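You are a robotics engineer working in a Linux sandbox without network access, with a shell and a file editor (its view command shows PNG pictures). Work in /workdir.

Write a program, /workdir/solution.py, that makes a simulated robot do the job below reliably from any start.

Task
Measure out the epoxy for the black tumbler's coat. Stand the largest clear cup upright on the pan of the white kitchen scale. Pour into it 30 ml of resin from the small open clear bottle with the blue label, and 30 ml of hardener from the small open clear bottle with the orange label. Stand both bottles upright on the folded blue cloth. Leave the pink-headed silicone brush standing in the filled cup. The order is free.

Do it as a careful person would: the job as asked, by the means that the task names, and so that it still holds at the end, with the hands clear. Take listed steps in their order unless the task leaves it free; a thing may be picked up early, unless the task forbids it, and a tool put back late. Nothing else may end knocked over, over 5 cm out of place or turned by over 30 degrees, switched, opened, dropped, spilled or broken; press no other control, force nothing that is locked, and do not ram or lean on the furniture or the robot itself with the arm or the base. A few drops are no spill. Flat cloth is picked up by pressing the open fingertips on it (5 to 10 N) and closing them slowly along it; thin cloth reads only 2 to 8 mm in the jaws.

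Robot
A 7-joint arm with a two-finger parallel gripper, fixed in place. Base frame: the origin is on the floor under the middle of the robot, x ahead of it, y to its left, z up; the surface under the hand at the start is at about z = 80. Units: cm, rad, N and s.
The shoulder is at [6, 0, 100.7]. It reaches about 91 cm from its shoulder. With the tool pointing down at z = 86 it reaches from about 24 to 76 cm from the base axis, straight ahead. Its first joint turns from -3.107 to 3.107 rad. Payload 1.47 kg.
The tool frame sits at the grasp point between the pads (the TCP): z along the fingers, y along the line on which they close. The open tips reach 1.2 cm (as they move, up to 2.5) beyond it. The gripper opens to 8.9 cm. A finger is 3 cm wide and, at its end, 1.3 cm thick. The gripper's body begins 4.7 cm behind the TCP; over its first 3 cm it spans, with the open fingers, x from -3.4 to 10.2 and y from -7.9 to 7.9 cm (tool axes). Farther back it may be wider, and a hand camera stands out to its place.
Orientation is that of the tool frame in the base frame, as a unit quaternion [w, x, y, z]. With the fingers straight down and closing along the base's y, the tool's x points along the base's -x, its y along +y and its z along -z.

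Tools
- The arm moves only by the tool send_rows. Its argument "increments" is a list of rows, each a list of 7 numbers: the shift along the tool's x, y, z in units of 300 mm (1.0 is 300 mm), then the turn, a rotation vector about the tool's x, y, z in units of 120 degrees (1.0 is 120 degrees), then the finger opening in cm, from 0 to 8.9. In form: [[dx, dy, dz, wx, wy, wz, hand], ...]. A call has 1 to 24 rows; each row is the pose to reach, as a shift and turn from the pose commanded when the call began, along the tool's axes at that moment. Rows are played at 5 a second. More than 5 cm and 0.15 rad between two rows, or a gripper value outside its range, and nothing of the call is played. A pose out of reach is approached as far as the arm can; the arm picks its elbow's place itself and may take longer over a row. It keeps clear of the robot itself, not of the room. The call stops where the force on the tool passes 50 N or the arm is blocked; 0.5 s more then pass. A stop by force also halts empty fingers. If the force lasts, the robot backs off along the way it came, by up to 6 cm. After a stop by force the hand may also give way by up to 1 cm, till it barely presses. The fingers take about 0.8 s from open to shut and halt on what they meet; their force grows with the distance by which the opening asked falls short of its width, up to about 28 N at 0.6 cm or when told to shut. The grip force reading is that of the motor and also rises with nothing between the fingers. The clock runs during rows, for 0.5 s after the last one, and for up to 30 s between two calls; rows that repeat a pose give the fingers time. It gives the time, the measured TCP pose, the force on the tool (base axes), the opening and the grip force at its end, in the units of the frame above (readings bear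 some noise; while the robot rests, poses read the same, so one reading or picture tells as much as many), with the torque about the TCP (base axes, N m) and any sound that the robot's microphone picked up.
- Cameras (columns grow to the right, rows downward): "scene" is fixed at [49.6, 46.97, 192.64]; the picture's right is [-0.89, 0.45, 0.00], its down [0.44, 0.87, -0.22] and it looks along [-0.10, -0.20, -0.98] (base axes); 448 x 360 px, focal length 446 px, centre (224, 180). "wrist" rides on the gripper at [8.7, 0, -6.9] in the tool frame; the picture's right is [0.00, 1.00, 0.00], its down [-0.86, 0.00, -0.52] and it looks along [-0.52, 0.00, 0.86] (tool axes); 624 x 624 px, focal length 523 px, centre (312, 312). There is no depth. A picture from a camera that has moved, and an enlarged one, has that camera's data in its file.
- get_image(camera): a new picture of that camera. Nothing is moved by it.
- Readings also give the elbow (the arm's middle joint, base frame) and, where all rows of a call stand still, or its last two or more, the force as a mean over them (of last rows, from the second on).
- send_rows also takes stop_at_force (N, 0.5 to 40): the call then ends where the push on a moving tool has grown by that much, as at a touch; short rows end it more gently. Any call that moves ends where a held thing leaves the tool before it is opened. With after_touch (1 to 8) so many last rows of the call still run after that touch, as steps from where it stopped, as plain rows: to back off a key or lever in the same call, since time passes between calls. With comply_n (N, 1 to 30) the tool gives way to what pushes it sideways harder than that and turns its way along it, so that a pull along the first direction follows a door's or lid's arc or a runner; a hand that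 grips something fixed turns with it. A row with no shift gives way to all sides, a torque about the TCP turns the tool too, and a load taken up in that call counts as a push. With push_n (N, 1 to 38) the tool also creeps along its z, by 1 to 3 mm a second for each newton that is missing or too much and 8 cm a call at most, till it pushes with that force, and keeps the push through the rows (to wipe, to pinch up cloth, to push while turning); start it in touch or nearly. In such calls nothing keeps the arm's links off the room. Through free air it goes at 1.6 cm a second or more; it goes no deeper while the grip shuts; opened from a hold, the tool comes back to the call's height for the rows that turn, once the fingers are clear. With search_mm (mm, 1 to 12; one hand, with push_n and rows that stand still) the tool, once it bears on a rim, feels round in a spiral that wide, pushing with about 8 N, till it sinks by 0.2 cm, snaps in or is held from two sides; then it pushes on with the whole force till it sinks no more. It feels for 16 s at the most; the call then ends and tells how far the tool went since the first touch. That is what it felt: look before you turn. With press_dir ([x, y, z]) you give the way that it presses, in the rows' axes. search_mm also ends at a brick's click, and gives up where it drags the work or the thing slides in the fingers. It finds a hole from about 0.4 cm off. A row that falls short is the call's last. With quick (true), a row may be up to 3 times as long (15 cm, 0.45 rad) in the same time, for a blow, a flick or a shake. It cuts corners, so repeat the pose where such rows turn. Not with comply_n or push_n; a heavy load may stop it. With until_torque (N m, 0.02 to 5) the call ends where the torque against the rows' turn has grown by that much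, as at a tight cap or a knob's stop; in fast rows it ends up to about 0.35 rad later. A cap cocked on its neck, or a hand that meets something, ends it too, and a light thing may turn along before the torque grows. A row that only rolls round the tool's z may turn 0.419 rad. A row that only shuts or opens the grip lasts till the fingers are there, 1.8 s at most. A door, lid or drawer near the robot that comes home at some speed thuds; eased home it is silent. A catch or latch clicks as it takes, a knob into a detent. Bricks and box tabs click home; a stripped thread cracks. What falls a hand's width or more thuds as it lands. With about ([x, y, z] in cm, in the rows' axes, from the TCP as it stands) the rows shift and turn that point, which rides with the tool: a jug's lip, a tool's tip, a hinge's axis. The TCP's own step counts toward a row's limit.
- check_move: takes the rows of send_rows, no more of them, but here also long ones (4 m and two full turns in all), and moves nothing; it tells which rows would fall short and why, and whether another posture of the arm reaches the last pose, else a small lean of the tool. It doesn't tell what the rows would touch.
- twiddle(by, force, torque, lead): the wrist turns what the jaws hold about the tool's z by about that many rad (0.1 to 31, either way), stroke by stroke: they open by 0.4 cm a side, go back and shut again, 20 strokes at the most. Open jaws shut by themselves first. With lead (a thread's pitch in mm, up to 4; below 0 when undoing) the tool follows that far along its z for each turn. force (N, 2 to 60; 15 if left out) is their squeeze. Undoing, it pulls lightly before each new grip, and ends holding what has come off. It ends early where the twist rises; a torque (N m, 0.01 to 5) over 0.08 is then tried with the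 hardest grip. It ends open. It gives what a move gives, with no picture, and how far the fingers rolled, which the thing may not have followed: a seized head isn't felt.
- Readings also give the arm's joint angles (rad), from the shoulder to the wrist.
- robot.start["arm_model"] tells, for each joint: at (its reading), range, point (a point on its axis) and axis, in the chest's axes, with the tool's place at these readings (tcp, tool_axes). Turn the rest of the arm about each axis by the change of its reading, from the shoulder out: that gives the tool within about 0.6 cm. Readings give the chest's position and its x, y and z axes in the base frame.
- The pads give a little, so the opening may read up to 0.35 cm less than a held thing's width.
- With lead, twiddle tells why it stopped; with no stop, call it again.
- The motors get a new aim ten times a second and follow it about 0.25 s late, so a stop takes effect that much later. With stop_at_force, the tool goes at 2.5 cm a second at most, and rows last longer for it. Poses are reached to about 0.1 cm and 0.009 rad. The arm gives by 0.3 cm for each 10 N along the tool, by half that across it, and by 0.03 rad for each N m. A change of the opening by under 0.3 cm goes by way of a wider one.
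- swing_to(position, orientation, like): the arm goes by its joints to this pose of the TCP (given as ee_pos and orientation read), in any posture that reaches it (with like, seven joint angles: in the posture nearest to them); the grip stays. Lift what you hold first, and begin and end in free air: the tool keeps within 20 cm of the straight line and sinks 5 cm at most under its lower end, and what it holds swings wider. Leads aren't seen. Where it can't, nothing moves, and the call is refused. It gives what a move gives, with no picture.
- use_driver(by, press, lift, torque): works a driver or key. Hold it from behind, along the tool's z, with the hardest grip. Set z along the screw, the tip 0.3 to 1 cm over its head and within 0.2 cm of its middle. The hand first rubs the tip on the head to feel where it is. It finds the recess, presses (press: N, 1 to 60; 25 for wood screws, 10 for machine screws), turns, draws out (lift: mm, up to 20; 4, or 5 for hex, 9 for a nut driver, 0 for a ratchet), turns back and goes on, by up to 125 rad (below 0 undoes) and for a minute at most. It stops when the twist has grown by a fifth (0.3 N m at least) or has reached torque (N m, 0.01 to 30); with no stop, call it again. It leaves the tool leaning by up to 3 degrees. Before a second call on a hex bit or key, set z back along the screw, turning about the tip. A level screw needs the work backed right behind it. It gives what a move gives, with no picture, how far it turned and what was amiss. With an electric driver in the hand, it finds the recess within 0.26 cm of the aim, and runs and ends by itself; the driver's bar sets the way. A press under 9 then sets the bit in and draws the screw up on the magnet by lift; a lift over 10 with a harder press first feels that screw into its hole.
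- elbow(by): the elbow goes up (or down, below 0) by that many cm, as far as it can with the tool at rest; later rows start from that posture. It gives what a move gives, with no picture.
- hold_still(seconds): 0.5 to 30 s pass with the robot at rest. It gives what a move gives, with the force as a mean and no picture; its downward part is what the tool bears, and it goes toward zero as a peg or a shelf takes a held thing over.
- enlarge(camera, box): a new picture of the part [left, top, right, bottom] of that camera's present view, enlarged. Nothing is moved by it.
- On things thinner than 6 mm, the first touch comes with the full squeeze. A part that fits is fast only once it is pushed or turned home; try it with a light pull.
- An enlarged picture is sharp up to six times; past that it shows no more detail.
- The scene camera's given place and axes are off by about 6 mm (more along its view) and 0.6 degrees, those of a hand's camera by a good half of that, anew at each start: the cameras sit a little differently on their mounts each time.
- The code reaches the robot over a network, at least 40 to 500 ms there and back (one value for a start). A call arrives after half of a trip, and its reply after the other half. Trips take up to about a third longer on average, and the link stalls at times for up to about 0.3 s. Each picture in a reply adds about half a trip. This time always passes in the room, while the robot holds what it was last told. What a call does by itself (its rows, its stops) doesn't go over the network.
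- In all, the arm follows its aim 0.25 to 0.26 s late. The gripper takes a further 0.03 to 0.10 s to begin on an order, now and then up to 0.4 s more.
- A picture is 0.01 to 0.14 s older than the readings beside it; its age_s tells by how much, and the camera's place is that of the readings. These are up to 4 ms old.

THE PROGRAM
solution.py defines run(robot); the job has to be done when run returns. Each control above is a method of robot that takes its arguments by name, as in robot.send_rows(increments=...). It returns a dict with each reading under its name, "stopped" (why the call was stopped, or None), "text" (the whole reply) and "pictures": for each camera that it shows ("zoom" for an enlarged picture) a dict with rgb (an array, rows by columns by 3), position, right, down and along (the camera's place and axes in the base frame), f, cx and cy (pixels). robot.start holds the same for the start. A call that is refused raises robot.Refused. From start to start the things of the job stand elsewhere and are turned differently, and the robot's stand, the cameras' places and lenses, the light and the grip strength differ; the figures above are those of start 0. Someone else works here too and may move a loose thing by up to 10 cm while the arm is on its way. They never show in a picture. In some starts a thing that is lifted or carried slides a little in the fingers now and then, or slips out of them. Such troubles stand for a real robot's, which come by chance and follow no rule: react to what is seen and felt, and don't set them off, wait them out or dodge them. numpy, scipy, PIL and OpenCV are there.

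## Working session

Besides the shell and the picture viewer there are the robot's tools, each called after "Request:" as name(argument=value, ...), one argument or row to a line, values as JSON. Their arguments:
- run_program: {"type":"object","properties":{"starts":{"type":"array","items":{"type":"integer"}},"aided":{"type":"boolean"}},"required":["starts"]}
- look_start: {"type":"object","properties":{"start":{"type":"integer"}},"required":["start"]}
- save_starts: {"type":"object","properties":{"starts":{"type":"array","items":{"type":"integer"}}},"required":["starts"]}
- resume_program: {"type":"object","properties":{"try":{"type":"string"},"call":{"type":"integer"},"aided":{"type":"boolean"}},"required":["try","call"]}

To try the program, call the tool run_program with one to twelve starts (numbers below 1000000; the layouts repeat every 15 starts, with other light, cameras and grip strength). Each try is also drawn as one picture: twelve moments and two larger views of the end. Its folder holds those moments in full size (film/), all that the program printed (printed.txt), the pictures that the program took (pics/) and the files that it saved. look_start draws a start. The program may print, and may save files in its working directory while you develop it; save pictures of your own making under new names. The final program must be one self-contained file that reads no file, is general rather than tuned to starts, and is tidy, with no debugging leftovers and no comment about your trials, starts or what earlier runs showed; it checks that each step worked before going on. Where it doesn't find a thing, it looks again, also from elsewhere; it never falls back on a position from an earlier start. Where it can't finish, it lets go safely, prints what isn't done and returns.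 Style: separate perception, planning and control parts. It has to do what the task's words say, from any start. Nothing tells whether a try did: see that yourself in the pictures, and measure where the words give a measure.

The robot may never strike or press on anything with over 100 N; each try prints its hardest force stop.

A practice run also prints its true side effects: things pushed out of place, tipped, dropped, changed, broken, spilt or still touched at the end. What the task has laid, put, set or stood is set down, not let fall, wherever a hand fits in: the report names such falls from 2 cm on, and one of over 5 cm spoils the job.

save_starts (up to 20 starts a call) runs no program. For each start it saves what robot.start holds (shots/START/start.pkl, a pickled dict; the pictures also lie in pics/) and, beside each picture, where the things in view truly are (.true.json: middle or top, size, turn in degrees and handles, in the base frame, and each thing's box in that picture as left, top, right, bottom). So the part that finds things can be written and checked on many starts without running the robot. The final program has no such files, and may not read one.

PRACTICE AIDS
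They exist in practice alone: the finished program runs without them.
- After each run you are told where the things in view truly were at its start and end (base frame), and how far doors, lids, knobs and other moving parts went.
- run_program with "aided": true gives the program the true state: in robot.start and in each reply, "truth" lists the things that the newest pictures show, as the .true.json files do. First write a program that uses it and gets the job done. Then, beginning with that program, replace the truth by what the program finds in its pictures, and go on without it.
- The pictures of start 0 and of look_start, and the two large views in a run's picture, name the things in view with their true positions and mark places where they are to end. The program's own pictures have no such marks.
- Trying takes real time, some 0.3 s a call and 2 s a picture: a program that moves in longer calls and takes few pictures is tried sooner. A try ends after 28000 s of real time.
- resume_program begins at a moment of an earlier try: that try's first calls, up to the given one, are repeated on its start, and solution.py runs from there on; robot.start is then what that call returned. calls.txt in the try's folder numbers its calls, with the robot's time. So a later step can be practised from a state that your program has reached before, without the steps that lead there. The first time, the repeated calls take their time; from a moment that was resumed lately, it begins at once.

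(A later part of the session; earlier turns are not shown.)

View /workdir/view/a.png

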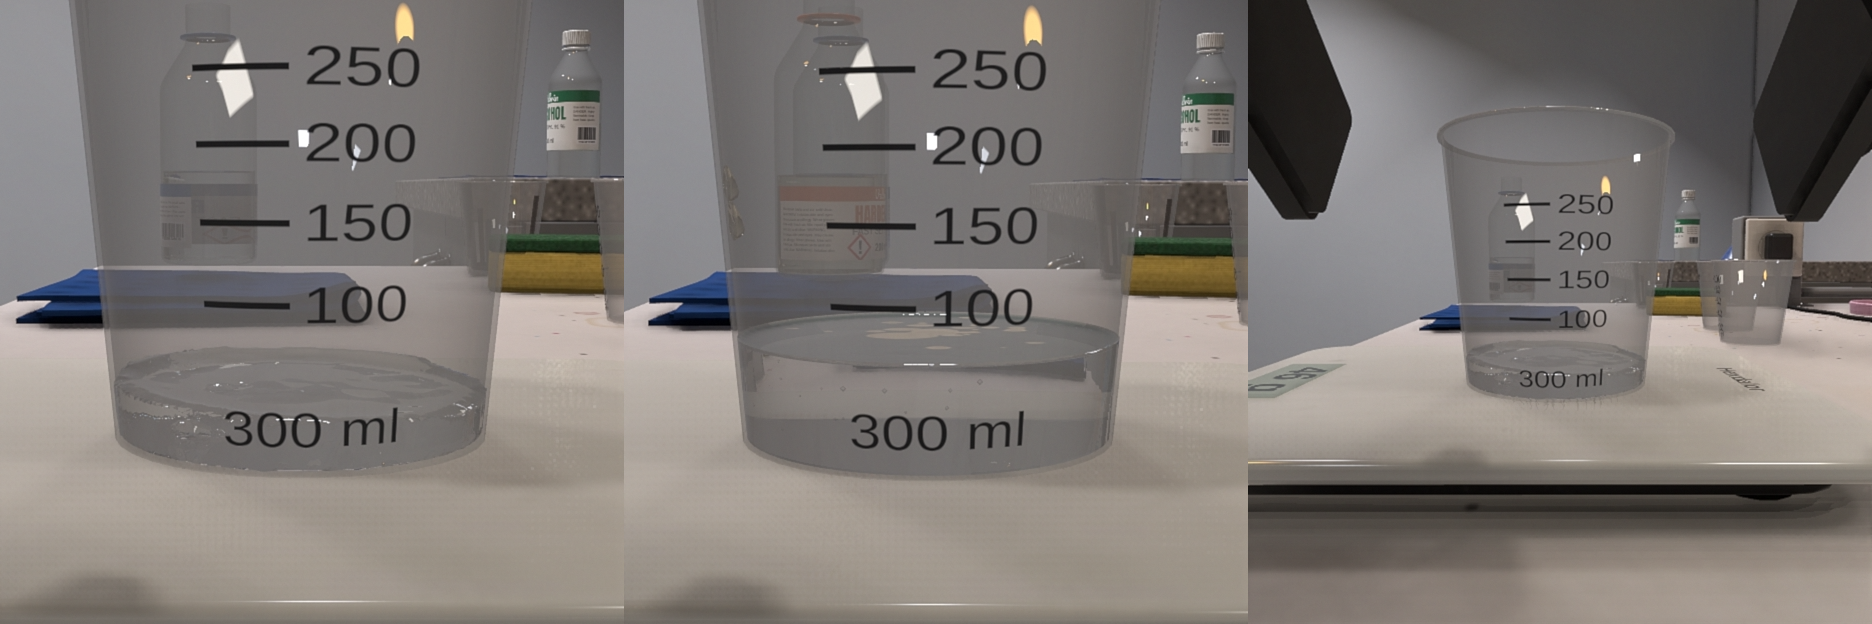

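```bash
cd /workdir; cat dev/src/0_head.py dev/src/1_perception.py
```

```text
"""Measure 30 ml each of resin and hardener into the large cup on the kitchen scale.

The file has four parts: perception (pictures to places and readings), planning (places to
poses and paths), control (poses to robot calls) and the job, which ties them together.
Lengths are in cm and angles in rad; places are in the base frame unless a name says otherwise.
"""
from collections import namedtuple
from functools import lru_cache, partial
from itertools import product

import cv2
import numpy as np
from scipy.optimize import least_squares
from scipy.spatial.transform import Rotation

LABELS = {'resin': 'blue', 'hardener': 'orange'}
THINGS = ('scale', 'cloth', 'cup', 'resin', 'hardener', 'brush')

# Sizes of the things. Heights are counted from the surface that a thing stands on.
TABLE_Z = 80.0
PAN_Z = TABLE_Z + 1.8
BUTTON_Z = PAN_Z + 0.1
CLOTH_Z = TABLE_Z + 2.0
CupShape = namedtuple('CupShape', 'height rim floor')
LARGE_CUP = CupShape(9.0, 4.13, 3.25)
SMALL_CUP = CupShape(6.6, 3.02, 2.35)
CUP_FLOOR = 0.4
BOTTLE_HEIGHT, BOTTLE_RADIUS, SHOULDER_HEIGHT, LIP_RADIUS = 13.8, 2.6, 11.2, 1.17
RING_HEIGHT, RING_INNER, RING_OUTER = 12.2, 1.12, 1.45
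RING_EDGES = (0.14, 0.06, 0.30)  # over RING_HEIGHT: the outer edge, and the two ends of the hole
BRUSH_LENGTH, BRUSH_AXIS, HEAD_LENGTH, HEAD_WIDTH = 15.5, 0.5, 3.6, 1.9
CLOTH_SIDE = 15.5
SCALE_SIZE, SCALE_OFFSET = (17.0, 22.0), 1.8
DISPLAY_SIZE, BUTTON_RADIUS, BUTTON_OFFSET, PAN_OFFSET = (6.0, 2.4), 0.9, 5.5, 10.5

UP = np.array([0.0, 0.0, 1.0])
deg = np.radians

Pose = namedtuple('Pose', 'p R')


def level(angle):
    """The horizontal unit vector with this heading."""
    return np.array([np.cos(angle), np.sin(angle), 0.0])


def heading_of(vector):
    return float(np.arctan2(vector[1], vector[0]))


def at_height(place, z):
    return np.array([place[0], place[1], z], float)


def apart(a, b):
    """The horizontal distance between two places."""
    return float(np.hypot(a[0] - b[0], a[1] - b[1]))


def turn(vector):
    return Rotation.from_rotvec(vector).as_matrix()


def turn_between(a, b):
    """The rotation vector, in the axes of a, that takes the orientation a to b."""
    return Rotation.from_matrix(a.T @ b).as_rotvec()


# ======================================================================================
# Perception
# ======================================================================================

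Sighting = namedtuple('Sighting', 'place heading score')
# How a thing sits in the hand: a point of it in the tool frame, and the hand's pitch that has it as it stood.
Hold = namedtuple('Hold', 'point pitch')


def remounted(eye, axes, mount):
    """A camera's place and axes after a shift and a turn on its mount, both in its own axes."""
    return eye + mount[:3] @ axes, turn(mount[3:]).T @ axes


class View:
    """A picture with its camera. Its layers are log ratios, which hardly depend on the light."""

    def __init__(self, picture, mount=np.zeros(6)):
        axes = np.array([picture[k] for k in ('right', 'down', 'along')], float)
        self.eye, self.axes = remounted(np.array(picture['position'], float), axes, mount)
        self.focal = float(picture['f'])
        self.centre = np.array([picture['cx'], picture['cy']], float) - 0.5
        log = np.log(np.asarray(picture['rgb'], np.float32) + 8)
        light = log.mean(2)
        red, green, blue = np.moveaxis(log - np.median(log[light >= np.percentile(light, 60)], 0), 2, 0)
        self.grey = (red + green + blue) / 3
        self.colours = {'blue': blue - red,
                        'orange': 1.6 * np.minimum(red - green, green - blue + 0.1),
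                        'pink': np.minimum(red - green, 2.5 * (blue - green)),
                        'green': green - (red + blue) / 2}
        self.lit = cv2.erode((self.grey > -0.75).astype(np.float32), np.ones((7, 7)))

    def project(self, points):
        local = (np.asarray(points, float) - self.eye) @ self.axes.T
        return self.centre + self.focal * local[..., :2] / np.maximum(local[..., 2:], 1e-3)

    def on_plane(self, pixel, z):
        ray = np.append((np.asarray(pixel, float) - self.centre) / self.focal, 1) @ self.axes
        return self.eye + ray * (z - self.eye[2]) / min(ray[2], -1e-3)

    def sample(self, layer, points, outside=np.nan):
        """The layer's values where a two-dimensional array of points is seen."""
        pixels = np.clip(self.project(points), -9, 9999).astype(np.float32)
        return cv2.remap(layer, pixels[..., 0], pixels[..., 1], cv2.INTER_LINEAR, borderValue=float(outside))

    def aim(self, z):
        """The point of the plane z that the picture's middle shows."""
        return self.on_plane(self.centre, z)


def flat_grid(centre, half, resolution, heading=np.pi / 2):
    """Points of a level patch as seen from above, with the heading pointing to its top."""
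    xs, ys = (np.arange(-round(h * resolution), round(h * resolution) + 1) / resolution
              for h in np.broadcast_to(half, 2))
    return centre + xs[None, :, None] * level(heading - np.pi / 2) - ys[:, None, None] * level(heading)


def polar_grid(centre, radii, count=48):
    angles = np.arange(count) * 2 * np.pi / count
    return centre + np.stack([np.cos(angles), np.sin(angles), 0 * angles], 1)[:, None] * radii[None, :, None]


def ring_kernel(inner, outer, resolution, reach):
    x, y = flat_grid(np.zeros(3), reach, resolution)[..., :2].transpose(2, 0, 1)
    radius = np.hypot(x, y)
    kernel = np.clip(np.minimum(radius - inner if inner else 9, outer - radius) * resolution + 0.5, 0, 1)
    return (kernel / kernel.sum()).astype(np.float32), np.arctan2(y, x)


def peaks(score, least, spacing, count=6):
    """The (row, column) of the highest local maxima."""
    size = 2 * int(spacing) + 1
    rows, columns = np.nonzero((score >= cv2.dilate(score, np.ones((size, size)))) & (score > least))
    order = np.argsort(-score[rows, columns])[:count]
    return list(zip(rows[order], columns[order]))


def fit_circle(points, guess):
    """Centre, radius and the distances of the points from the circle; strays have little say."""
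    def misses(x):
        return np.hypot(*(points[:, :2] - x[:2]).T) - x[2]
    fit = least_squares(misses, [guess[0], guess[1], np.median(misses([guess[0], guess[1], 0]))],
                        loss='cauchy', f_scale=0.04)
    return at_height(fit.x, guess[2]), fit.x[2], np.abs(fit.fun)


def blobs(mask, grid, resolution):
    """The points of each connected patch of a mask, with its area."""
    count, labels, stats, _ = cv2.connectedComponentsWithStats(mask.astype(np.uint8))
    return [(grid[labels == k], stats[k, cv2.CC_STAT_AREA] / resolution ** 2)
            for k in range(1, count) if stats[k, cv2.CC_STAT_AREA] > 2 * resolution ** 2]


def bounding_box(points):
    """Middle, length, width and heading of the length of the smallest rectangle round level points."""
    middle, (a, b), angle = cv2.minAreaRect(points[:, :2].astype(np.float32))
    return at_height(middle, points[0, 2]), max(a, b), min(a, b), deg(angle) + (np.pi / 2 if b > a else 0)


def find_bottles(view, colour, floor, around, half):
    """Upright bottles, found by the neck ring that has their label's colour."""
    resolution, layer = 8, view.colours[colour]
    grid = flat_grid(at_height(around, floor + RING_HEIGHT), half, resolution)
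    patch = np.clip(view.sample(layer, grid, 0), 0, 0.9)
    band, inside, outside = (cv2.filter2D(patch, -1, ring_kernel(a, b, resolution, 2.2)[0])
                             for a, b in ((RING_INNER, RING_OUTER), (0, 0.9), (1.7, 2.1)))
    found = []
    for peak in peaks(band - (inside + outside) / 2, 0.1, resolution):
        centre, radii = grid[peak], np.arange(0.75, 1.9, 0.025)
        for _ in range(2):
            rays = polar_grid(centre, radii)
            profile = np.nan_to_num(view.sample(layer, rays))
            rise = profile - np.maximum(profile[:, :4].mean(1), profile[:, -4:].mean(1))[:, None]
            seen = (rise.max(1) > 0.15) & (profile.max(1) > 0.35)
            if seen.mean() < 0.45:
                break
            weight = np.maximum(rise - 0.4 * rise.max(1, keepdims=True), 0)[seen][..., None]
            centre, radius, misses = fit_circle((rays[seen] * weight).sum(1) / weight.sum(1), centre)
        else:
            share = np.sum(misses < 0.08) / len(seen)
            if share > 0.42 and abs(radius - (RING_INNER + RING_OUTER) / 2) < 0.13:
                found.append(Sighting(at_height(centre, floor), 0.0, share))
    return found


def circle_score(view, grid, radius, resolution):
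    """For each grid point, the share of a circle round it along which the picture has an edge."""
    patch = cv2.GaussianBlur(view.sample(view.grey, grid, 0), (0, 0), 0.8)
    valid = cv2.erode(view.sample(view.lit, grid, 0), np.ones((5, 5)))
    gx, gy = (cv2.Sobel(patch, -1, *order) / 8 for order in ((1, 0), (0, 1)))
    weight = valid / (gx * gx + gy * gy + 0.005 ** 2)
    kernel, angle = ring_kernel(radius - 0.17, radius + 0.17, resolution, radius + 0.4)
    return (cv2.filter2D((gx * gx - gy * gy) * weight, -1, kernel * np.cos(2 * angle).astype(np.float32))
            - cv2.filter2D(2 * gx * gy * weight, -1, kernel * np.sin(2 * angle).astype(np.float32)))


def circle_edges(view, centre, radius, reach):
    """Points across a circle, ray by ray, and how sharply the picture bends at each."""
    rays = polar_grid(centre, radius + np.arange(-reach - 0.12, reach + 0.13, 0.02), 288)
    profile, lit = (cv2.blur(view.sample(layer, rays, 0), (3, 8))[::8] for layer in (view.grey, view.lit))
    bend = np.abs(profile[:, 6:-6] - (profile[:, :-12] + profile[:, 12:]) / 2)
    bend *= np.minimum(lit[:, :-12], lit[:, 12:]) > 0.99
    return rays[::8, 6:-6], bend


def circle_share(view, centre, radius):
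    """The share of a circle along which its edge stands out from what is near it."""
    _, edge = circle_edges(view, centre, radius, 0.9)
    middle = edge.shape[1] // 2
    on = edge[:, middle - 5:middle + 6].max(1)
    off = np.percentile(np.delete(edge, np.s_[middle - 14:middle + 15], 1), 80, axis=1)
    return float(np.mean(on > np.maximum(2.2 * off, 0.006)))


def find_cups(view, shape, floor, around, half, empty=True):
    """Upright clear cups of one size, found by the circles of the rim and, if empty, the floor."""
    resolution = 8
    grid = flat_grid(at_height(around, floor + shape.height), half, resolution)
    rim = circle_score(view, grid, shape.rim, resolution)
    base = circle_score(view, grid - UP * (shape.height - CUP_FLOOR), shape.floor, resolution)
    score = 0.7 * rim + 0.3 * cv2.dilate(base, np.ones((3, 3)))
    found = []
    for peak in peaks(np.where(rim > 0.15, score, 0).astype(np.float32), 0.17, 2 * resolution):
        rays, edge = circle_edges(view, grid[peak], shape.rim, 0.25)
        points = rays[np.arange(len(rays)), edge.argmax(1)][edge.max(1) > 0.006]
        if len(points) < len(rays) / 2:
            continue
        centre, radius, _ = fit_circle(points, grid[peak])
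        top = circle_share(view, centre, radius)
        bottom = circle_share(view, at_height(centre, floor + CUP_FLOOR), shape.floor) if empty else top - 0.25
        if abs(radius - shape.rim) < 0.22 and top > 0.5 and bottom > 0.35:
            found.append(Sighting(at_height(centre, floor), 0.0, (2 * top + bottom) / 3))
    return found


def find_cloths(view, around, half):
    """The folded blue cloth, which things before it may cut in pieces; the score is the share of its width in sight."""
    resolution = 4
    grid = flat_grid(at_height(around, CLOTH_Z), half, resolution)
    mask = (view.sample(view.colours['blue'], grid, 0) > 0.6).astype(np.uint8)
    pieces = blobs(cv2.morphologyEx(mask, cv2.MORPH_OPEN, np.ones((5, 5))), grid, resolution)
    largest, area = max(pieces, key=lambda piece: piece[1], default=(None, 0))
    if area < 45:
        return []
    near = [points for points, area in pieces if area > 8 and apart(points.mean(0), largest.mean(0)) < 13]
    for points in (np.vstack(near), largest):
        middle, length, width, heading = bounding_box(points)
        if length < CLOTH_SIDE + 3:
            return [Sighting(middle, heading, min(1.0, width / CLOTH_SIDE))]
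    return []


def could_be_part(part, cloth):
    """Whether a piece of cloth that is in sight fits the cloth's known place."""
    return apart(part.place, cloth.place) < 1.8 + 0.7 * CLOTH_SIDE * (1 - part.score)


def find_brushes(view, floor, around, half):
    """The lying brush: the place of its tip, and the heading from the handle to the tip."""
    resolution = 10
    grid = flat_grid(at_height(around, floor + BRUSH_AXIS + 0.2), half, resolution)
    found = []
    for points, area in blobs(view.sample(view.colours['pink'], grid, 0) > 0.3, grid, resolution):
        middle, length, width, axis = bounding_box(points)
        if abs(length - HEAD_LENGTH) > 0.8 or not 0.9 < width < HEAD_WIDTH + 0.6 or area < 0.7 * length * width:
            continue
        trials = []
        for heading in np.add.outer([axis, axis + np.pi], deg(np.arange(-9, 9.1, 0.5))).ravel():
            strip = flat_grid(at_height(middle, floor + BRUSH_AXIS) - 7.5 * level(heading), (1, 5), 10, heading)
            across = np.nan_to_num(view.sample(view.grey, strip))
            ridge = across[:, 8:13].mean(1) - (across[:, 3:6].min(1) + across[:, 15:18].min(1)) / 2
            trials.append((float(np.clip(ridge, -0.3, 0.3).mean()), heading))
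        score, heading = max(trials)
        if score > 0.06:
            found.append(Sighting(at_height(middle + level(heading) * HEAD_LENGTH / 2, floor), heading, score))
    return found


def display_greenness(view, button, heading):
    """How much greener the display would be than its frame, if the scale had this heading."""
    display = at_height(button, PAN_Z) - BUTTON_OFFSET * level(heading - np.pi / 2)
    half = np.array(DISPLAY_SIZE) / 2
    inner, outer = (view.sample(view.colours['green'], flat_grid(display, size, 8, heading), 0).mean()
                    for size in (half, half + 0.5))
    return (inner - outer) / (1 - np.prod(half) / np.prod(half + 0.5))


def find_scales(view, around, half):
    """The scale: the middle of its pan, and the heading from the display to the pan."""
    resolution = 6
    grid = flat_grid(at_height(around, BUTTON_Z), half, resolution)
    patch = np.clip(view.sample(view.grey, grid, -1), -1, 0.3)
    disc, halo = (cv2.filter2D(patch, -1, ring_kernel(a, b, resolution, 1.7)[0]) for a, b in ((0, 0.85), (1.1, 1.5)))
    found = []
    for peak in peaks(halo - disc, 0.3, resolution, 10):
        rays = polar_grid(grid[peak], np.arange(0.6, 1.3, 0.02))
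        slope = np.diff(cv2.blur(np.nan_to_num(view.sample(view.grey, rays)), (5, 1)), axis=1)
        button, radius, misses = fit_circle(rays[np.arange(len(rays)), slope.argmax(1)], grid[peak])
        if abs(radius - BUTTON_RADIUS) > 0.15 or np.mean(misses < 0.1) < 0.7:
            continue
        greenness = partial(display_greenness, view, button)
        heading = max(deg(np.arange(0, 360, 5)), key=greenness)
        heading = max(heading + deg(np.arange(-4, 4.1, 0.5)), key=greenness)
        pan = button - BUTTON_OFFSET * level(heading - np.pi / 2) + PAN_OFFSET * level(heading)
        scale = Sighting(at_height(pan, PAN_Z), heading, 0.0)
        likeness = display_text(view, scale)[1] if 0.02 < greenness(heading) < 0.15 else 0.0
        if likeness > 0.55:
            found.append(scale._replace(score=likeness))
    return found


def button_of(scale):
    return at_height(display_of(scale) + BUTTON_OFFSET * level(scale.heading - np.pi / 2), BUTTON_Z)


def display_of(scale):
    return scale.place - PAN_OFFSET * level(scale.heading)


def fit_mount(looks):
    """The camera's error on its mount, from (view, scale) pairs that should all show the scale in one place."""
    def misses(x):
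        rows = [x[:3] / 0.25, x[3:6] / deg(0.35)]
        for view, scale in looks:
            eye, axes = remounted(view.eye, view.axes, x[:6])
            marks = np.array([button_of(scale), display_of(scale)])
            rays = (marks - view.eye) @ view.axes.T @ axes
            button, display = eye + rays * (marks[:, 2:] - eye[2]) / rays[:, 2:]
            rows += [(button[:2] - x[6:8]) / 0.025, [np.cross(level(x[8]), button - display)[2] / 0.04]]
        return np.concatenate(rows)
    scale = looks[0][1]
    fit = least_squares(misses, [0, 0, 0, 0, 0, 0, *button_of(scale)[:2], scale.heading - np.pi / 2])
    return fit.x[:6] if np.abs(fit.fun[6:]).max() < 5 else None
```

```bash
cd /workdir; cat dev/src/2_reading.py dev/src/3_planning.py
```

```text
# The display's type face: 22 rows of 16 dots, in a cell of 1.2 by 1.65 cm.
GLYPHS = {
    '0': '000007e01ff03ff83c7c3c3c783c783e783e781e781e781e781e783e783e783c3c3c3c7c3ff81ff00fe00000',
    '1': '000003e00fe01fe03fe039e021e001e001e001e001e001e001e001e001e001e001e001e03ffe3ffe3ffe0000',
    '2': '000007e01ff83ffc3e3c7c3e381e003e003c007c00f801f003e007c00f801f003e003c007ffe7ffe7ffe0000',
    '3': '000007e01ff83ffc7c7c783c383c003c003c01f803f003f003fc003c001e001e781e7c3e7ffc3ffc1ff00180',
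    '4': '000000f800f801f803f803f807f80f780e781e783c7838787878707cffffffff7fff00780078007800380000',
    '5': '00003ffc3ffc3ffc3c003c003c003c003ff03ffc3ffc7c3e001e001e001e001e781e7c3e3ffc1ff80ff00000',
    '6': '000003e00ff81ffc3e3c3c1c3c00780078407bf87ffc7f7c7c3e781e781e781e3c1e3c3e1ffc1ffc07f00080',
    '7': '00007ffe7ffe7ffe003e003c0038007800f000f001e001e003c003c007c0078007800f800f800f000f000000',
    '8': '000007f01ffc3ffc3c3e3c1e3c1e3c1e3e3c1ffc0ff81ffc3e3e3c1e781f781f7c1f7c1e3e7e1ffc0ff80000',
    '9': '00000fe01ff03ff87c7c783c783e781e781e783e7c3e3ffe3ffe0fde001e001c183c7c7c3ff81ff00fe00000',
    'g': '0f8e1ffe3ffe3c3e7c1e781e781e781e781e781e781e7c1e3e3e3ffe1fde031e001e181e3c3e3ffc1ff803e0',
}
DOT, GLYPH_PITCH, TEXT_RESOLUTION, TEXT_HALF = 0.075, 1.22, 20, np.array([2.8, 1.1])


def without_shading(patch):
    return patch - cv2.GaussianBlur(patch, (0, 0), 0.25 * TEXT_RESOLUTION)


@lru_cache(maxsize=None)
def text_template(grams):
    """The display's text for this weight, dark on light, with its shading removed."""
    digits = str(grams)
    size = 0.927 if len(digits) > 2 else 1.0
    left = -(len(digits) + 0.62) * GLYPH_PITCH / 2
    cells = [(digit, left + k * GLYPH_PITCH, -0.24) for k, digit in enumerate(digits)]
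    cells.append(('g', left + (len(digits) + 0.5) * GLYPH_PITCH, 0.18))
    x, y = flat_grid(np.zeros(3), TEXT_HALF, TEXT_RESOLUTION)[..., :2].astype(np.float32).transpose(2, 0, 1)
    ink = np.zeros_like(x)
    for glyph, across, down in cells:
        dots = np.unpackbits(np.frombuffer(bytes.fromhex(GLYPHS[glyph]), np.uint8)).reshape(22, 16)
        ink += cv2.remap(dots.astype(np.float32), (x / size - across) / DOT + 7.5,
                         (-y / size - down) / DOT + 10.5, cv2.INTER_LINEAR)
    return without_shading(-cv2.GaussianBlur(ink, (0, 0), 0.9))


def display_text(view, scale):
    """The weight whose text is most like the display's, that likeness, and its lead over similar texts."""
    grid = flat_grid(display_of(scale), TEXT_HALF + 0.8, TEXT_RESOLUTION, scale.heading)
    patch = without_shading(cv2.GaussianBlur(view.sample(view.grey, grid, 0), (0, 0), 0.6))
    limit = np.percentile(np.abs(patch), 96)
    patch = np.clip(patch, -limit, limit)
    matches = [cv2.minMaxLoc(cv2.matchTemplate(patch, text_template(grams), cv2.TM_CCOEFF_NORMED))[1::2]
               for grams in range(200)]
    best, *rivals = sorted(range(200), key=lambda grams: -matches[grams][0])[:12]
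    likeness, (column, row) = matches[best]
    template = text_template(best)
    text = patch[row:row + template.shape[0], column:column + template.shape[1]]
    gain = max(np.sum(text * template) / np.sum(template ** 2), 1e-6)
    differences = [template - text_template(rival) for rival in rivals]
    lead = min(1 + 2 * np.sum((text / gain - template) * each) / np.sum(each ** 2) for each in differences)
    return best, likeness, lead


def read_display(view, scale):
    """The grams that the scale shows, or None where the text is not clear enough."""
    grams, likeness, lead = display_text(view, scale)
    return grams if likeness > 0.75 and lead > 0.35 else None


def slant_of(ring):
    """The pitch of a held bottle whose axis runs through the TCP and this middle of its neck ring."""
    return np.arctan2(-ring[2], ring[0])


def fit_ring(eye, rays):
    """Centre and pitch of the neck ring whose outline the rays graze, and the share of them that do."""
    def misses(x, pitch):
        axis = np.array([np.cos(pitch), 0, -np.sin(pitch)])
        offsets = [eye - edge for edge in x[:3] + np.outer(RING_EDGES, axis)]
        outer, bottom, top = (np.linalg.norm(offset - rays * (offset @ axis / (rays @ axis))[:, None], axis=1)
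                              for offset in offsets)
        return np.maximum(outer - RING_OUTER, LIP_RADIUS - np.maximum(bottom, top))
    middle = rays.mean(0)
    guess = eye + middle * RING_OUTER / np.percentile(np.linalg.norm(rays - middle, axis=1), 75)
    rough = least_squares(lambda x: misses(x, slant_of(x)), guess, loss='soft_l1', f_scale=0.03).x
    fit = least_squares(lambda x: misses(x, x[3]) - x[4], [*rough, slant_of(rough), 0], loss='cauchy', f_scale=0.02)
    return fit.x[:3], fit.x[3], np.mean(np.abs(fit.fun) < 0.025)


def held_bottle(view, colour, hand):
    """How a bottle sits in the hand, or None. Its neck ring is a cone, so the ring's hole shifts as it tilts."""
    layer = cv2.GaussianBlur(view.colours[colour], (0, 0), 1.2)
    strongest = cv2.dilate(cv2.GaussianBlur(layer, (0, 0), 2), np.ones((21, 21)))
    mask = layer > np.maximum(0.45 * strongest, 0.2)
    _, labels, stats, _ = cv2.connectedComponentsWithStats(mask.astype(np.uint8))
    for k in np.nonzero(stats[1:, cv2.CC_STAT_AREA] > 3500)[0] + 1:
        outlines = cv2.findContours((labels == k).astype(np.uint8), cv2.RETR_LIST, cv2.CHAIN_APPROX_NONE)[0]
        pixels = np.vstack(outlines)[::4, 0]
        pixels = pixels[np.all((pixels > 1) & (pixels < np.array(labels.shape[::-1]) - 2), 1)]
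        if len(pixels) > 120:
            rays = np.column_stack([(pixels - view.centre) / view.focal, np.ones(len(pixels))]) @ view.axes
            centre, pitch, share = fit_ring((view.eye - hand.p) @ hand.R, rays @ hand.R)
            if share > 0.7 and 0 < centre[0] < 7 and abs(centre[1]) < 0.9 and abs(pitch - slant_of(centre)) < deg(11):
                return Hold(centre * [1, 0, 1], pitch)
    return None


def held_head(view, hand):
    """The rear end of a held brush's head in the tool frame, judged by its width, or None."""
    count, labels, stats, _ = cv2.connectedComponentsWithStats((view.colours['pink'] > 0.3).astype(np.uint8))
    if count < 2 or stats[1:, cv2.CC_STAT_AREA].max() < 1500:
        return None
    mask = labels == 1 + stats[1:, cv2.CC_STAT_AREA].argmax()
    rear = np.nonzero(mask.sum(1) > 15)[0].max()
    width = mask[max(0, rear - 70):rear].sum(1).max()
    pixel = np.array([np.nonzero(mask[rear])[0].mean(), rear])
    ray = np.append((pixel - view.centre) / view.focal, 1) @ view.axes
    head = (view.eye + ray * view.focal * HEAD_WIDTH / width - hand.p) @ hand.R
    return head if abs(head[1]) < 2 and np.linalg.norm(head) < 14 else None


def shows_pink(view, place, radius):
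    """Whether a piece of the brush's head is seen within a level circle."""
    spots = flat_grid(place, radius, 10)
    inside = np.linalg.norm(spots - place, axis=2) < radius
    return np.sum(inside & (view.sample(view.colours['pink'], spots, 0) > 0.15)) > 60


class World:
    """Where the things were last seen."""

    def __init__(self):
        self.things = {}
        self.lost = set()
        self.small_cups = []
        self.mount = np.zeros(6)
        self.scene_mount = np.zeros(6)

    def lies_on(self, name, place, margin=0.0):
        """Whether a place is on the scale or the cloth, at least the margin inside its outline."""
        if name not in self.things:
            return False
        middle, heading, _ = self.things[name]
        size = (CLOTH_SIDE, CLOTH_SIDE)
        if name == 'scale':
            middle, size = middle - SCALE_OFFSET * level(heading), SCALE_SIZE
        offset = [(place - middle) @ level(heading - np.pi / 2), (place - middle) @ level(heading)]
        return bool(np.all(np.abs(offset) < np.array(size) / 2 - margin))

    def floor_at(self, place):
        return PAN_Z if self.lies_on('scale', place) else CLOTH_Z if self.lies_on('cloth', place) else TABLE_Z

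    def sightings(self, view, name):
        around = view.aim(TABLE_Z + 6)
        half = min(35.0, 0.9 * np.linalg.norm(around - view.eye))
        if name == 'scale':
            return find_scales(view, around, half)
        if name == 'cloth':
            return find_cloths(view, around, half + 5)
        found = []
        for floor in (TABLE_Z, PAN_Z, CLOTH_Z):
            if name == 'cup':
                candidates = find_cups(view, LARGE_CUP, floor, around, half, empty=floor != PAN_Z)
            elif name == 'brush':
                candidates = find_brushes(view, floor, around, half)
            else:
                candidates = find_bottles(view, LABELS[name], floor, around, half)
            found += [one for one in candidates if self.floor_at(one.place) == floor]
        return found

    def believes(self, name, sighting):
        """A sighting far from a thing's last place counts only if it is the better one or the thing is lost."""
        known = self.things.get(name)
        return (known is None or name in self.lost or apart(sighting.place, known.place) < 15
                or sighting.score > known.score)

    def update(self, view, names):
        """Look for these things in a view; gives the names of those that it shows whole."""
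        seen = set()
        for name in names:
            believed = [one for one in self.sightings(view, name) if self.believes(name, one)]
            best = max(believed, key=lambda one: one.score, default=None)
            if best is None:
                continue
            whole = name != 'cloth' or best.score > 0.92
            if whole:
                seen.add(name)
            if whole or name not in self.things or not could_be_part(best, self.things[name]):
                self.things[name] = best
        self.lost -= seen
        return seen

    def align_scene(self, view):
        """Shift the fixed camera so that it shows the cloth where the hand's camera does."""
        cloth = self.things['cloth']
        for seen in find_cloths(view, cloth.place, 22):
            if seen.score > 0.92 and apart(seen.place, cloth.place) < 3.5:
                self.scene_mount[:3] = view.axes @ (cloth.place - seen.place)

    def note_small_cups(self, view):
        for cup in find_cups(view, SMALL_CUP, TABLE_Z, view.aim(TABLE_Z + 6), 30):
            others = [self.things[name].place for name in ('cup', *LABELS) if name in self.things]
            if cup.score > 0.6 and all(apart(cup.place, other) > 5 for other in others):
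                self.small_cups = [old for old in self.small_cups if apart(old, cup.place) > 4] + [cup.place]

    def obstacles(self, but):
        """Upright cylinders (place, radius, top) round the tall things other than the named one."""
        found = [(place, SMALL_CUP.rim, TABLE_Z + SMALL_CUP.height) for place in self.small_cups]
        for name, (place, _, _) in self.things.items():
            if name == 'cup' and name != but:
                found.append((place, LARGE_CUP.rim, place[2] + LARGE_CUP.height))
            elif name in LABELS and name != but:
                found.append((place, BOTTLE_RADIUS, place[2] + SHOULDER_HEIGHT))
                found.append((place, RING_OUTER, place[2] + BOTTLE_HEIGHT))
        return found


# ======================================================================================
# Planning
# ======================================================================================

SHOULDER = np.array([6.0, 0.0, 0.0])
CRUISE_Z = TABLE_Z + 25.0
CAMERA_DOWN = deg(59)
BOTTLE_PITCH, BOTTLE_GRIP = deg(30), 7.5
BRUSH_PITCH, BRUSH_GRIP, BRUSH_LEAN = deg(72), 12.2, deg(28)
PAD_CORNER = np.array([-1.5, 0.0, 2.45])

# A way to take or leave a thing: the hand's pose there, the vector from it to where the hand
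# waits, the opening of the fingers round the thing, and how awkward it is for the arm.
Approach = namedtuple('Approach', 'pose back opening cost')


def bearing(place):
    return heading_of(place - SHOULDER)


def hand_turn(heading, pitch):
    """The fingers point along the heading and this far below the horizon, with the camera above."""
    z = level(heading) * np.cos(pitch) - UP * np.sin(pitch)
    x = level(heading) * np.sin(pitch) + UP * np.cos(pitch)
    return np.column_stack([x, np.cross(z, x), z])


def hand_heading(pose):
    return heading_of(np.cross(UP, pose.R[:, 1]))


def hand_pitch(pose):
    return float(np.arctan2(-pose.R[2, 2], pose.R[2, 0]))


def swerve_of(pose):
    """How far the hand's heading is turned from the arm's."""
    return (hand_heading(pose) - bearing(pose.p) + np.pi) % (2 * np.pi) - np.pi


def shifted(pose, vector):
    return Pose(pose.p + vector, pose.R)


def aloft(pose):
    return Pose(at_height(pose.p, max(pose.p[2], CRUISE_Z)), pose.R)


def line(start, end, step=3.5, swivel=0.12):
    """Poses along the straight line, no farther from each other than the step and the swivel."""
    vector = turn_between(start.R, end.R)
    count = int(np.ceil(max(np.linalg.norm(end.p - start.p) / step, np.linalg.norm(vector) / swivel, 1)))
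    return [Pose(start.p + (end.p - start.p) * share, start.R @ turn(vector * share))
            for share in np.arange(1, count + 1) / count]


def view_pose(target, z, swerve=0.0, pitch=CAMERA_DOWN):
    """A pose within easy reach from which the camera looks down on the target."""
    heading = bearing(target) + swerve
    place = target - 6.0 * level(heading)
    reach = np.clip(apart(place, SHOULDER), 41, 70)
    return Pose(at_height(SHOULDER + reach * level(bearing(place)), z), hand_turn(heading, pitch))


def search_poses():
    """Views of the workplace: first one sweep over it, then its sides, its near and its far part."""
    rounds = [((85, 57, 29, 1), 52, 54), ((-27, 110), 52, 54), ((95, 71, 43, 15, -13), 42, 59),
              ((-10, 15, 40, 65, 90), 64, 48)]
    return [[Pose(at_height(SHOULDER + reach * level(deg(angle)), TABLE_Z + 38), hand_turn(deg(angle), deg(pitch)))
             for angle in angles] for angles, reach, pitch in rounds]


def calibration_poses(scale):
    """Views of the scale's button from differently turned hands, near and far, in several parts of the picture."""
    poses = []
    for swerve, height, ahead, aside in ((-70, 24, 5, 0), (-35, 42, 12, 12), (0, 24, 6, 3), (35, 42, 12, -12),
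                                         (70, 24, 0, 0)):
        heading = bearing(scale.place) + deg(swerve)
        target = button_of(scale) - ahead * level(heading) + aside * level(heading + np.pi / 2)
        poses.append(view_pose(target, TABLE_Z + height, deg(swerve)))
    return poses


def box_points(xs, ys, zs):
    return np.array(list(product(*(np.linspace(a, b, int(np.ceil((b - a) / 2.2)) + 1) for a, b in (xs, ys, zs)))))


@lru_cache(maxsize=None)
def hand_points(opening):
    """Points in the tool frame that fill the fingers, the gripper's body and the wrist."""
    gap = opening / 2
    fingers = [box_points((-1.5, 1.5), ys, (-4.7, 2.4)) for ys in ((gap, gap + 1.4), (-gap - 1.4, -gap))]
    return np.vstack(fingers + [box_points((-3.4, 10.2), (-7.9, 7.9), (-7.7, -4.7)),
                                box_points((-7, 5), (-6, 6), (-19, -11)),
                                box_points((-9, -3), (-10, 10), (-28, -23))])


def room(points, obstacles):
    """The least distance from the points to the obstacles; below zero where they overlap."""
    least = np.inf
    for place, radius, top in obstacles:
        side, above = np.hypot(*(points[:, :2] - place[:2]).T) - radius, points[:, 2] - top
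        least = min(least, np.where((side > 0) & (above > 0), np.hypot(side, above), np.maximum(side, above)).min())
    return least


def ranked(approaches, obstacles):
    """The approaches with the best first: room round the hand counts most, then ease."""
    def cost(approach):
        points = hand_points(approach.opening) @ approach.pose.R.T + approach.pose.p
        gap = room(np.vstack([points + approach.back * share for share in (0, 0.33, 0.67, 1)]), obstacles)
        return approach.cost + max(0.0, 3.0 - gap) ** 2
    return sorted(approaches, key=cost)


def cup_grasps(cup):
    """Pinches of the cup's wall at the rim, with the pads leaning as the wall does."""
    for swerve, pitch, side in product(range(-80, 81, 20), (65, 50, 80), (1, -1)):
        heading = bearing(cup.place) + deg(swerve)
        place = cup.place + side * 3.9 * level(heading - np.pi / 2) - 0.5 * level(heading) + 8.6 * UP
        pose = Pose(place, turn(level(heading) * side * deg(5)) @ hand_turn(heading, deg(pitch)))
        yield Approach(pose, 7 * UP, 4.0, abs(swerve) / 50 + abs(pitch - 65) / 20)


def cup_landings(grasp, foot, pan):
    """Ways to stand the held cup, whose foot is given in the tool frame, on the pan."""
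    for swerve in range(-80, 81, 20):
        R = turn(UP * (bearing(pan) + deg(swerve) - hand_heading(grasp))) @ grasp.R
        yield Approach(Pose(pan - R @ foot, R), 7 * UP, 4.0, abs(deg(swerve) - swerve_of(grasp)) + abs(swerve) / 100)


def side_cost(swerve, side):
    """A nearly level hand is best turned well aside, where the wrist is not stretched, and stays on its side."""
    return abs(abs(swerve) - 50) / 30 + (2.5 if swerve * side < 0 else 0)


def bottle_grasps(bottle, scale):
    """Grasps round the bottle's body, if possible from the side away from the scale."""
    side = np.sign(bearing(scale.place) - bearing(bottle.place))
    for swerve in (*range(-90, -29, 10), *range(30, 91, 10)):
        R = hand_turn(bearing(bottle.place) + deg(swerve), BOTTLE_PITCH)
        yield Approach(Pose(bottle.place + BOTTLE_GRIP * UP, R), -9 * R[:, 2], 7.6, side_cost(swerve, side))


def bottle_point(hold, height, forward=0.0):
    """The point of a held bottle at this height over its foot and this far before its axis, in the tool frame."""
    return hold.point + np.array([forward, 0, height - RING_HEIGHT]) @ hand_turn(0, hold.pitch)


def bottle_landings(hold, cloth, side, taken):
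    """Ways to stand the held bottle on the cloth; the first bottle leaves the nearer places free."""
    for k, swerve in product(range(8), (*range(-80, -29, 10), *range(30, 81, 10))):
        offset = level(cloth.heading + k * np.pi / 4) * (4.9 if k % 2 else 3.8)
        spot = cloth.place + offset
        if all(apart(spot, other) > 2 * BOTTLE_RADIUS + 1.5 for other in taken):
            R = hand_turn(bearing(spot) + deg(swerve), hold.pitch)
            far = offset @ level(bearing(spot) + deg(70)) * (-1 if taken else 1)
            yield Approach(Pose(spot - R @ bottle_point(hold, 0), R), -9 * R[:, 2], 7.6,
                           side_cost(swerve, side) - far / 4)


def pour_headings(scale, side):
    """Headings for pouring, best first. Near the scale's own, the hand's camera sees the display through the cup."""
    def cost(heading):
        swerve = np.degrees(heading - bearing(scale.place))
        return (abs(np.degrees(abs(heading - scale.heading)) - 25) / 10 + max(0, 27 - abs(swerve)) / 4
                + (3 if swerve * side < 0 else 0))
    return sorted(bearing(scale.place) + deg([*range(-60, -19, 4), *range(20, 61, 4)]), key=cost)


class Spout(namedtuple('Spout', 'hold cup heading')):
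    """Poses of the hand that tilt a held bottle forward over the cup. Tilts are in degrees."""

    REST = 9

    def pose(self, tilt, closer=0.0):
        """The lip comes in over the cup as the bottle tilts."""
        before = np.interp(tilt, (0, 30, 50, 65, 75), (9.0, 6.0, 3.5, 2.0, 1.5)) - closer
        above = np.interp(tilt, (0, 30, 50, 65, 78, 90), (16.0, 11.5, 7.5, 5.0, 3.4, 2.6)) - closer / 2
        lip = self.cup - before * level(self.heading) + (LARGE_CUP.height + above) * UP
        R = hand_turn(self.heading, self.hold.pitch + deg(tilt))
        return Pose(lip - R @ bottle_point(self.hold, BOTTLE_HEIGHT, LIP_RADIUS), R)

    def tilt_of(self, hand):
        return np.degrees(hand_pitch(hand) - self.hold.pitch)

    def path(self, hand, tilt):
        start = self.tilt_of(hand)
        return [self.pose(each) for each in np.linspace(start, tilt, int(abs(tilt - start) / 5) + 2)[1:]]

    def pulse(self, tilt):
        """One short pour, which ends at rest where the camera sees the display through the cup's wall."""
        rest = tilt - self.REST
        return ([self.pose(tilt - less) for less in (6, 4, 2, *[0] * 11, 4)]
                + [self.pose(rest, closer) for closer in (0, 0.5, *[1.0] * 7)])


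def brush_grasp(brush):
    """A pinch of the handle with the pads' lowest corner on the surface; the hand comes from over the head."""
    R, ahead = hand_turn(brush.heading, BRUSH_PITCH), level(brush.heading)
    return Approach(Pose(brush.place - BRUSH_GRIP * ahead - R @ PAD_CORNER, R), 6 * UP + 3.5 * ahead, 3.4, 0.0)


def brush_route(hold, cup, heading):
    """The held brush's tip goes in over the rim and down to the cup's floor, while the brush rises to its lean."""
    poses = []
    for height, lean in ((LARGE_CUP.height + 2.5, BRUSH_LEAN + deg(22)), (5.5, BRUSH_LEAN + deg(8)),
                         (CUP_FLOOR + 1.8, BRUSH_LEAN), (CUP_FLOOR + 0.3, BRUSH_LEAN)):
        R = hand_turn(heading, hold.pitch + np.pi / 2 - lean)
        poses.append(Pose(cup + 1.9 * level(heading) + height * UP - R @ hold.point, R))
    return poses


class Dose:
    """Chooses the tilt, in degrees, of each short pour, and learns from the scale at which tilt the flow begins."""

    FLOW, DEGREES_PER_GRAM = 0.75, 0.15

    def __init__(self, grams):
        self.target, self.tare, self.poured = grams, None, 0
        self.onset, self.flowing = 84.0, False
        self.unseen = 0.0  # grams that may be in the cup although the scale does not show them yet

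    @property
    def missing(self):
        return self.target - self.poured

    @property
    def done(self):
        return self.missing < 0.7

    @property
    def portion(self):
        """The grams that the next pour is to give."""
        rest = self.missing - self.unseen
        return max(rest, 1.0) if rest <= 3.5 else min(12 if self.flowing else 7, 0.65 * rest)

    def excess(self, grams):
        """How far past the onset a pour must go to give these grams: the level sinks, and the lip acts as a weir."""
        return self.DEGREES_PER_GRAM * (self.poured + self.unseen + grams / 2) + (grams / self.FLOW) ** (2 / 3)

    def next_tilt(self):
        return self.onset + self.excess(self.portion)

    def learn(self, tilt, shown):
        """Take in the reading after a pour. The first low one may lag behind, and the one after it may count two
        pours, so neither tells of the onset."""
        grams = shown - self.tare - self.poured
        short = grams < 0.4 * self.portion
        if short == (self.unseen > 0):
            error = tilt - self.excess(max(grams, 0.3)) - self.onset
            self.onset += min(error * (0.7 if self.flowing else 1), 1.5 if self.missing > 12 else 0.9)
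        self.unseen = min(self.unseen + self.portion, self.missing) - grams if short else 0.0
        self.flowing = self.flowing or grams > 2
        self.poured += grams

    def distrust(self, degrees):
        """The bottle's tilt may be this much more than it is taken to be."""
        self.onset -= degrees
        self.flowing = False
```

```bash
cd /workdir; cat dev/src/4_control.py; sed -n 1,230p dev/src/5_job.py
```

```text
# ======================================================================================
# Control
# ======================================================================================

WIDE_OPEN, MAX_ROWS = 8.9, 24


class Setback(Exception):
    """A step did not go as it should."""


class Missing(Setback):
    """A search of the whole workplace did not show a thing."""


class Arm:
    """Moves the hand through poses in the base frame."""

    def __init__(self, robot):
        self.robot, self.reply, self.order = robot, robot.start, WIDE_OPEN

    @property
    def pose(self):
        w, x, y, z = self.reply['orientation']
        return Pose(np.array(self.reply['ee_pos'], float), Rotation.from_quat([x, y, z, w]).as_matrix())

    @property
    def opening(self):
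        return self.reply['opening']

    def rows(self, poses):
        now = self.pose
        return [[*map(float, (pose.p - now.p) @ now.R / 30), *map(float, turn_between(now.R, pose.R) / deg(120)),
                 float(self.order)] for pose in poses]

    def reaches(self, poses):
        return not self.robot.check_move(increments=self.rows(poses)).get('would fall short')

    def follow(self, waypoints, step=4.5):
        """Go through the waypoints along straight lines, by five steps a second."""
        poses = [pose for start, end in zip([self.pose, *waypoints], waypoints) for pose in line(start, end, step)]
        for first in range(0, len(poses), MAX_ROWS):
            part = poses[first:first + MAX_ROWS]
            self.reply = self.robot.send_rows(increments=self.rows(part))
            if self.reply['stopped']:
                raise Setback(self.reply['stopped'])
            if np.linalg.norm(self.pose.p - part[-1].p) > 1.5:
                raise Setback('the arm fell short of its aim')

    def move(self, *waypoints, step=3.5):
        self.follow(waypoints, step)

    def settle(self, pose, step=3.5):
        """Move to a pose, and make up for what the arm misses it by."""
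        self.move(pose, step=step)
        if np.linalg.norm(self.pose.p - pose.p) > 0.15:
            self.move(pose)

    def rise(self):
        """Go up clear of all things; a hand that is pitched past the vertical comes back on the way."""
        pose = aloft(self.pose)
        if hand_pitch(pose) > deg(90):
            pose = Pose(pose.p, hand_turn(hand_heading(pose), deg(75)))
        if self.pose.p[2] < CRUISE_Z - 1.5:
            self.move(pose)

    def raise_elbow(self):
        """Undo the elbow's drift to the side."""
        if abs(self.reply['joint angles'][2]) > 0.45:
            try:
                self.reply = self.robot.elbow(by=30)
            except self.robot.Refused:
                pass

    def swing(self, pose):
        """Take the empty hand to a pose high over the table, with the elbow up and the wrist unwound."""
        self.rise()
        x, y, z, w = map(float, Rotation.from_matrix(pose.R).as_quat())
        try:
            self.reply = self.robot.swing_to(position=[*map(float, pose.p)], orientation=[w, x, y, z],
                                             like=[bearing(pose.p), 0, 0, 1.5, 0, 1.2, 0])
        except self.robot.Refused:
            self.move(pose)
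        if self.reply['stopped']:
            raise Setback(self.reply['stopped'])
        self.raise_elbow()

    def grip(self, opening):
        self.order = opening
        self.reply = self.robot.send_rows(increments=[[0, 0, 0, 0, 0, 0, float(opening)]] * 2)

    def lower_to_touch(self, z, force=3.0):
        """Go down until something bears, slowly near the height z, where that should be. Tells if it did."""
        now = self.pose
        heights = [*np.arange(now.p[2], z + 0.8, -0.45)[1:], *np.arange(min(now.p[2], z + 0.8), z - 0.9, -0.15)[1:]]
        for first in range(0, len(heights), MAX_ROWS):
            poses = [Pose(at_height(now.p, height), now.R) for height in heights[first:first + MAX_ROWS]]
            self.reply = self.robot.send_rows(increments=self.rows(poses), stop_at_force=force)
            if self.reply['stopped']:
                return True
        return False

    def wait(self, seconds):
        self.reply = self.robot.hold_still(seconds=seconds)

    def picture(self, camera='wrist'):
        return self.robot.get_image(camera=camera)['pictures'][camera]


# ======================================================================================
# The job
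# ======================================================================================

# 30 ml of either part weigh a little over 30 g.
GRAMS = {'resin': 31.0, 'hardener': 30.6}
GRIP_WIDTHS = {'cup': (0.3, 1.8), 'resin': (4.6, 5.7), 'hardener': (4.6, 5.7), 'brush': (0.45, 1.5)}


class Job:
    def __init__(self, robot):
        self.arm, self.world = Arm(robot), World()
        self.doses = {name: Dose(grams) for name, grams in GRAMS.items()}
        self.view, self.viewed_from, self.seen = None, None, set()
        self.held, self.grasp, self.bias = None, None, None
        self.doubted = {}
        self.prepared = False
        self.weight_without_brush = None

    # ---- looking

    def snap(self):
        self.view, self.viewed_from = View(self.arm.picture(), self.world.mount), self.arm.pose

    def look(self, *names):
        """Take a picture and find the named things in it, or all; gives the names of those seen."""
        self.snap()
        self.seen = self.world.update(self.view, names or [name for name in THINGS if name != self.held])
        if not names:
            self.world.note_small_cups(self.view)
        return self.seen

    def go_look(self, pose):
        if np.linalg.norm(pose.p - self.arm.pose.p) > 1 or np.linalg.norm(turn_between(pose.R, self.arm.pose.R)) > 0.05:
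            self.arm.swing(pose)
        if self.arm.order < WIDE_OPEN:
            self.arm.grip(WIDE_OPEN)
        return self.look()

    def search(self, names):
        """Sweep over the workplace until these things have been seen."""
        self.world.lost = set(names)
        for poses in search_poses():
            for pose in poses:
                self.go_look(pose)
            if not self.world.lost:
                break

    def glimpse(self, name):
        """Look for a thing round its last place, from above and from aside; tells if it was seen well."""
        if name not in self.world.things:
            return False
        for height, swerve in ((26, 0), (38, 0), (28, 40), (28, -40)):
            target = self.middle_of(name)
            if name in self.go_look(view_pose(target, TABLE_Z + height + (6 if name == 'cloth' else 0), deg(swerve))):
                if apart(self.middle_of(name), target) < 5:
                    return True
        return False

    def middle_of(self, name):
        place, heading, _ = self.world.things[name]
        return place - level(heading) * {'scale': PAN_OFFSET * 0.7, 'brush': BRUSH_LENGTH / 2}.get(name, 0)

    def locate(self, name):
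        """Where a thing is now."""
        if not self.glimpse(name):
            self.search([name])
            if not self.glimpse(name):
                raise Missing(f'the {name} is not to be seen')
        return self.world.things[name]

    def doubt(self, name, place):
        """Break off to look for a thing afresh, unless that was done before and showed it in this very place."""
        if apart(self.doubted.get(name, SHOULDER), place) > 1:
            self.doubted[name] = place
            raise Setback(f'the {name} is not where it was')

    def calibrate(self):
        """Find how the hand's camera sits on its mount by viewing the scale from several sides."""
        for _ in range(2):
            looks = []
            for pose in calibration_poses(self.locate('scale')):
                self.arm.swing(pose)
                if self.look('scale'):
                    looks.append((self.view, self.world.things['scale']))
            mount = fit_mount(looks) if len(looks) >= 3 else None
            if mount is not None:
                self.world.mount = mount
                return

    def prepare(self):
        self.search(THINGS)
        self.calibrate()
        self.locate('cloth')
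        self.world.align_scene(View(self.arm.robot.start['pictures']['scene']))
        self.prepared = True

    def weigh(self):
        """Read the scale in the last picture, or else from other sides."""
        for swerve in (30, -30, 60, -60, None):
            grams = read_display(self.view, self.world.things['scale'])
            if grams is not None or swerve is None:
                return grams
            self.go_look(view_pose(display_of(self.world.things['scale']), CRUISE_Z, deg(swerve)))

    # ---- taking and leaving

    def choose(self, approaches, name):
        """The best of the approaches that the arm can make from where it is."""
        for approach in ranked(approaches, self.world.obstacles(but=name))[:25]:
            waiting = shifted(approach.pose, approach.back)
            if self.arm.reaches([aloft(waiting), waiting, approach.pose, aloft(approach.pose)]):
                return approach
        raise Setback(f'the arm finds no way with the {name}')

    def drift(self, name, expected):
        """Look whether a thing is still where it was; gives the small correction that the picture shows."""
        if not self.look(name):
            self.doubt(name, expected.place)
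        now = self.world.things[name]
        turned = abs(np.sin(now.heading - expected.heading)) if name == 'brush' else 0
        if apart(now.place, expected.place) > 1.5 or turned > 0.1:
            raise Setback(f'the {name} has been moved')
        return now.place - expected.place

    def reach_for(self, name, approaches):
        """Bring the open fingers to just before a thing, checking on the way that it stays put."""
        sighting = self.locate(name)
        approach = self.choose(approaches(sighting), name)
        self.grasp, self.arm.order = approach, approach.opening
        waiting = shifted(approach.pose, approach.back)
        self.arm.move(aloft(waiting))
        correction = self.drift(name, sighting)
        for pose, step in ((waiting, 3.5), (shifted(approach.pose, 0.6 * approach.back), 1.5)):
            self.arm.settle(shifted(pose, correction), step)
            correction = self.drift(name, sighting)
        return approach._replace(pose=shifted(approach.pose, correction))

    def take(self, name, approach):
        """Shut the fingers on a thing."""
        self.grasp = approach._replace(pose=self.arm.pose)
        self.held = name
        self.arm.grip(0)
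        self.check_grip()

    def has_grip(self):
        least, most = GRIP_WIDTHS[self.held]
        return least < self.arm.opening < most

    def check_grip(self):
        if not self.has_grip():
            raise Setback(f'the {self.held} is not in the fingers')

    def lift(self):
        self.arm.move(shifted(self.arm.pose, 2 * UP), step=1.0)
        self.check_grip()
        self.arm.move(aloft(self.arm.pose), step=2.5)
        self.check_grip()

    def set_down(self, approach, force=3.0):
        """Lower the held thing from above until it bears, let go and back away."""
        self.arm.settle(shifted(approach.pose, 2.5 * UP), step=2.5)
        self.check_grip()
        if not self.arm.lower_to_touch(approach.pose.p[2], force):
            raise Setback(f'nothing bears the {self.held}')
        self.let_go(approach)

    def let_go(self, approach):
        self.arm.grip(approach.opening)
        self.held = None
        self.arm.move(shifted(self.arm.pose, approach.back), step=2.0)
        self.arm.rise()

    def make_safe(self):
        """Put what is still held back where it was taken, and lift the hand clear."""
        if self.held:
            self.arm.wait(0.5)
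            if self.has_grip():
                self.arm.rise()
                as_taken = turn(UP * (hand_heading(self.arm.pose) - hand_heading(self.grasp.pose))) @ self.grasp.pose.R
                self.arm.move(Pose(self.arm.pose.p, as_taken), aloft(self.grasp.pose), shifted(self.grasp.pose, 4 * UP))
                self.arm.lower_to_touch(self.grasp.pose.p[2])
            self.let_go(self.grasp)
        elif self.grasp and np.linalg.norm(self.arm.pose.p - self.grasp.pose.p) < 0.9 * np.linalg.norm(self.grasp.back):
            self.arm.move(shifted(self.grasp.pose, self.grasp.back), step=2.0)
        self.arm.rise()

    # ---- the cup

    def cup_is_on_pan(self):
        scale = self.locate('scale')
        return 'cup' in self.seen and apart(self.world.things['cup'].place, scale.place) < 2.5

    def move_cup(self):
        approach = self.reach_for('cup', cup_grasps)
        foot = (self.world.things['cup'].place - approach.pose.p) @ approach.pose.R
        self.arm.settle(approach.pose, step=1.5)
        self.take('cup', approach)
        self.lift()
        scale = self.world.things['scale']
        self.arm.move(view_pose(display_of(scale), CRUISE_Z + 3, 0.0, deg(82)))
        self.check_grip()
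        if not self.look('scale'):
            self.doubt('scale', scale.place)
        pan = self.world.things['scale'].place
        landing = self.choose(cup_landings(approach.pose, foot, pan), 'cup')
        self.arm.move(aloft(landing.pose))
        self.world.things['cup'] = Sighting(pan, 0.0, 0.0)
        self.set_down(landing)

    # ---- the bottles

    def bottle_is_on_cloth(self, name):
        return self.world.lies_on('cloth', self.locate(name).place, margin=BOTTLE_RADIUS - 1)

    def bottle_hold(self, hold):
        """How the bottle sits in the hand, after any slide that the last picture shows."""
        seen = held_bottle(self.view, LABELS[self.held], self.viewed_from)
        if seen is None or np.linalg.norm(seen.point - hold.point) < 0.2:
            return hold
        self.doses[self.held].distrust(1.5 + max(0.0, np.degrees(seen.pitch - hold.pitch)))
        return seen

    def take_bottle(self, name):
        approach = self.reach_for(name, partial(bottle_grasps, scale=self.world.things['scale']))
        self.arm.settle(approach.pose, step=1.5)
        self.take(name, approach)
        self.snap()
```

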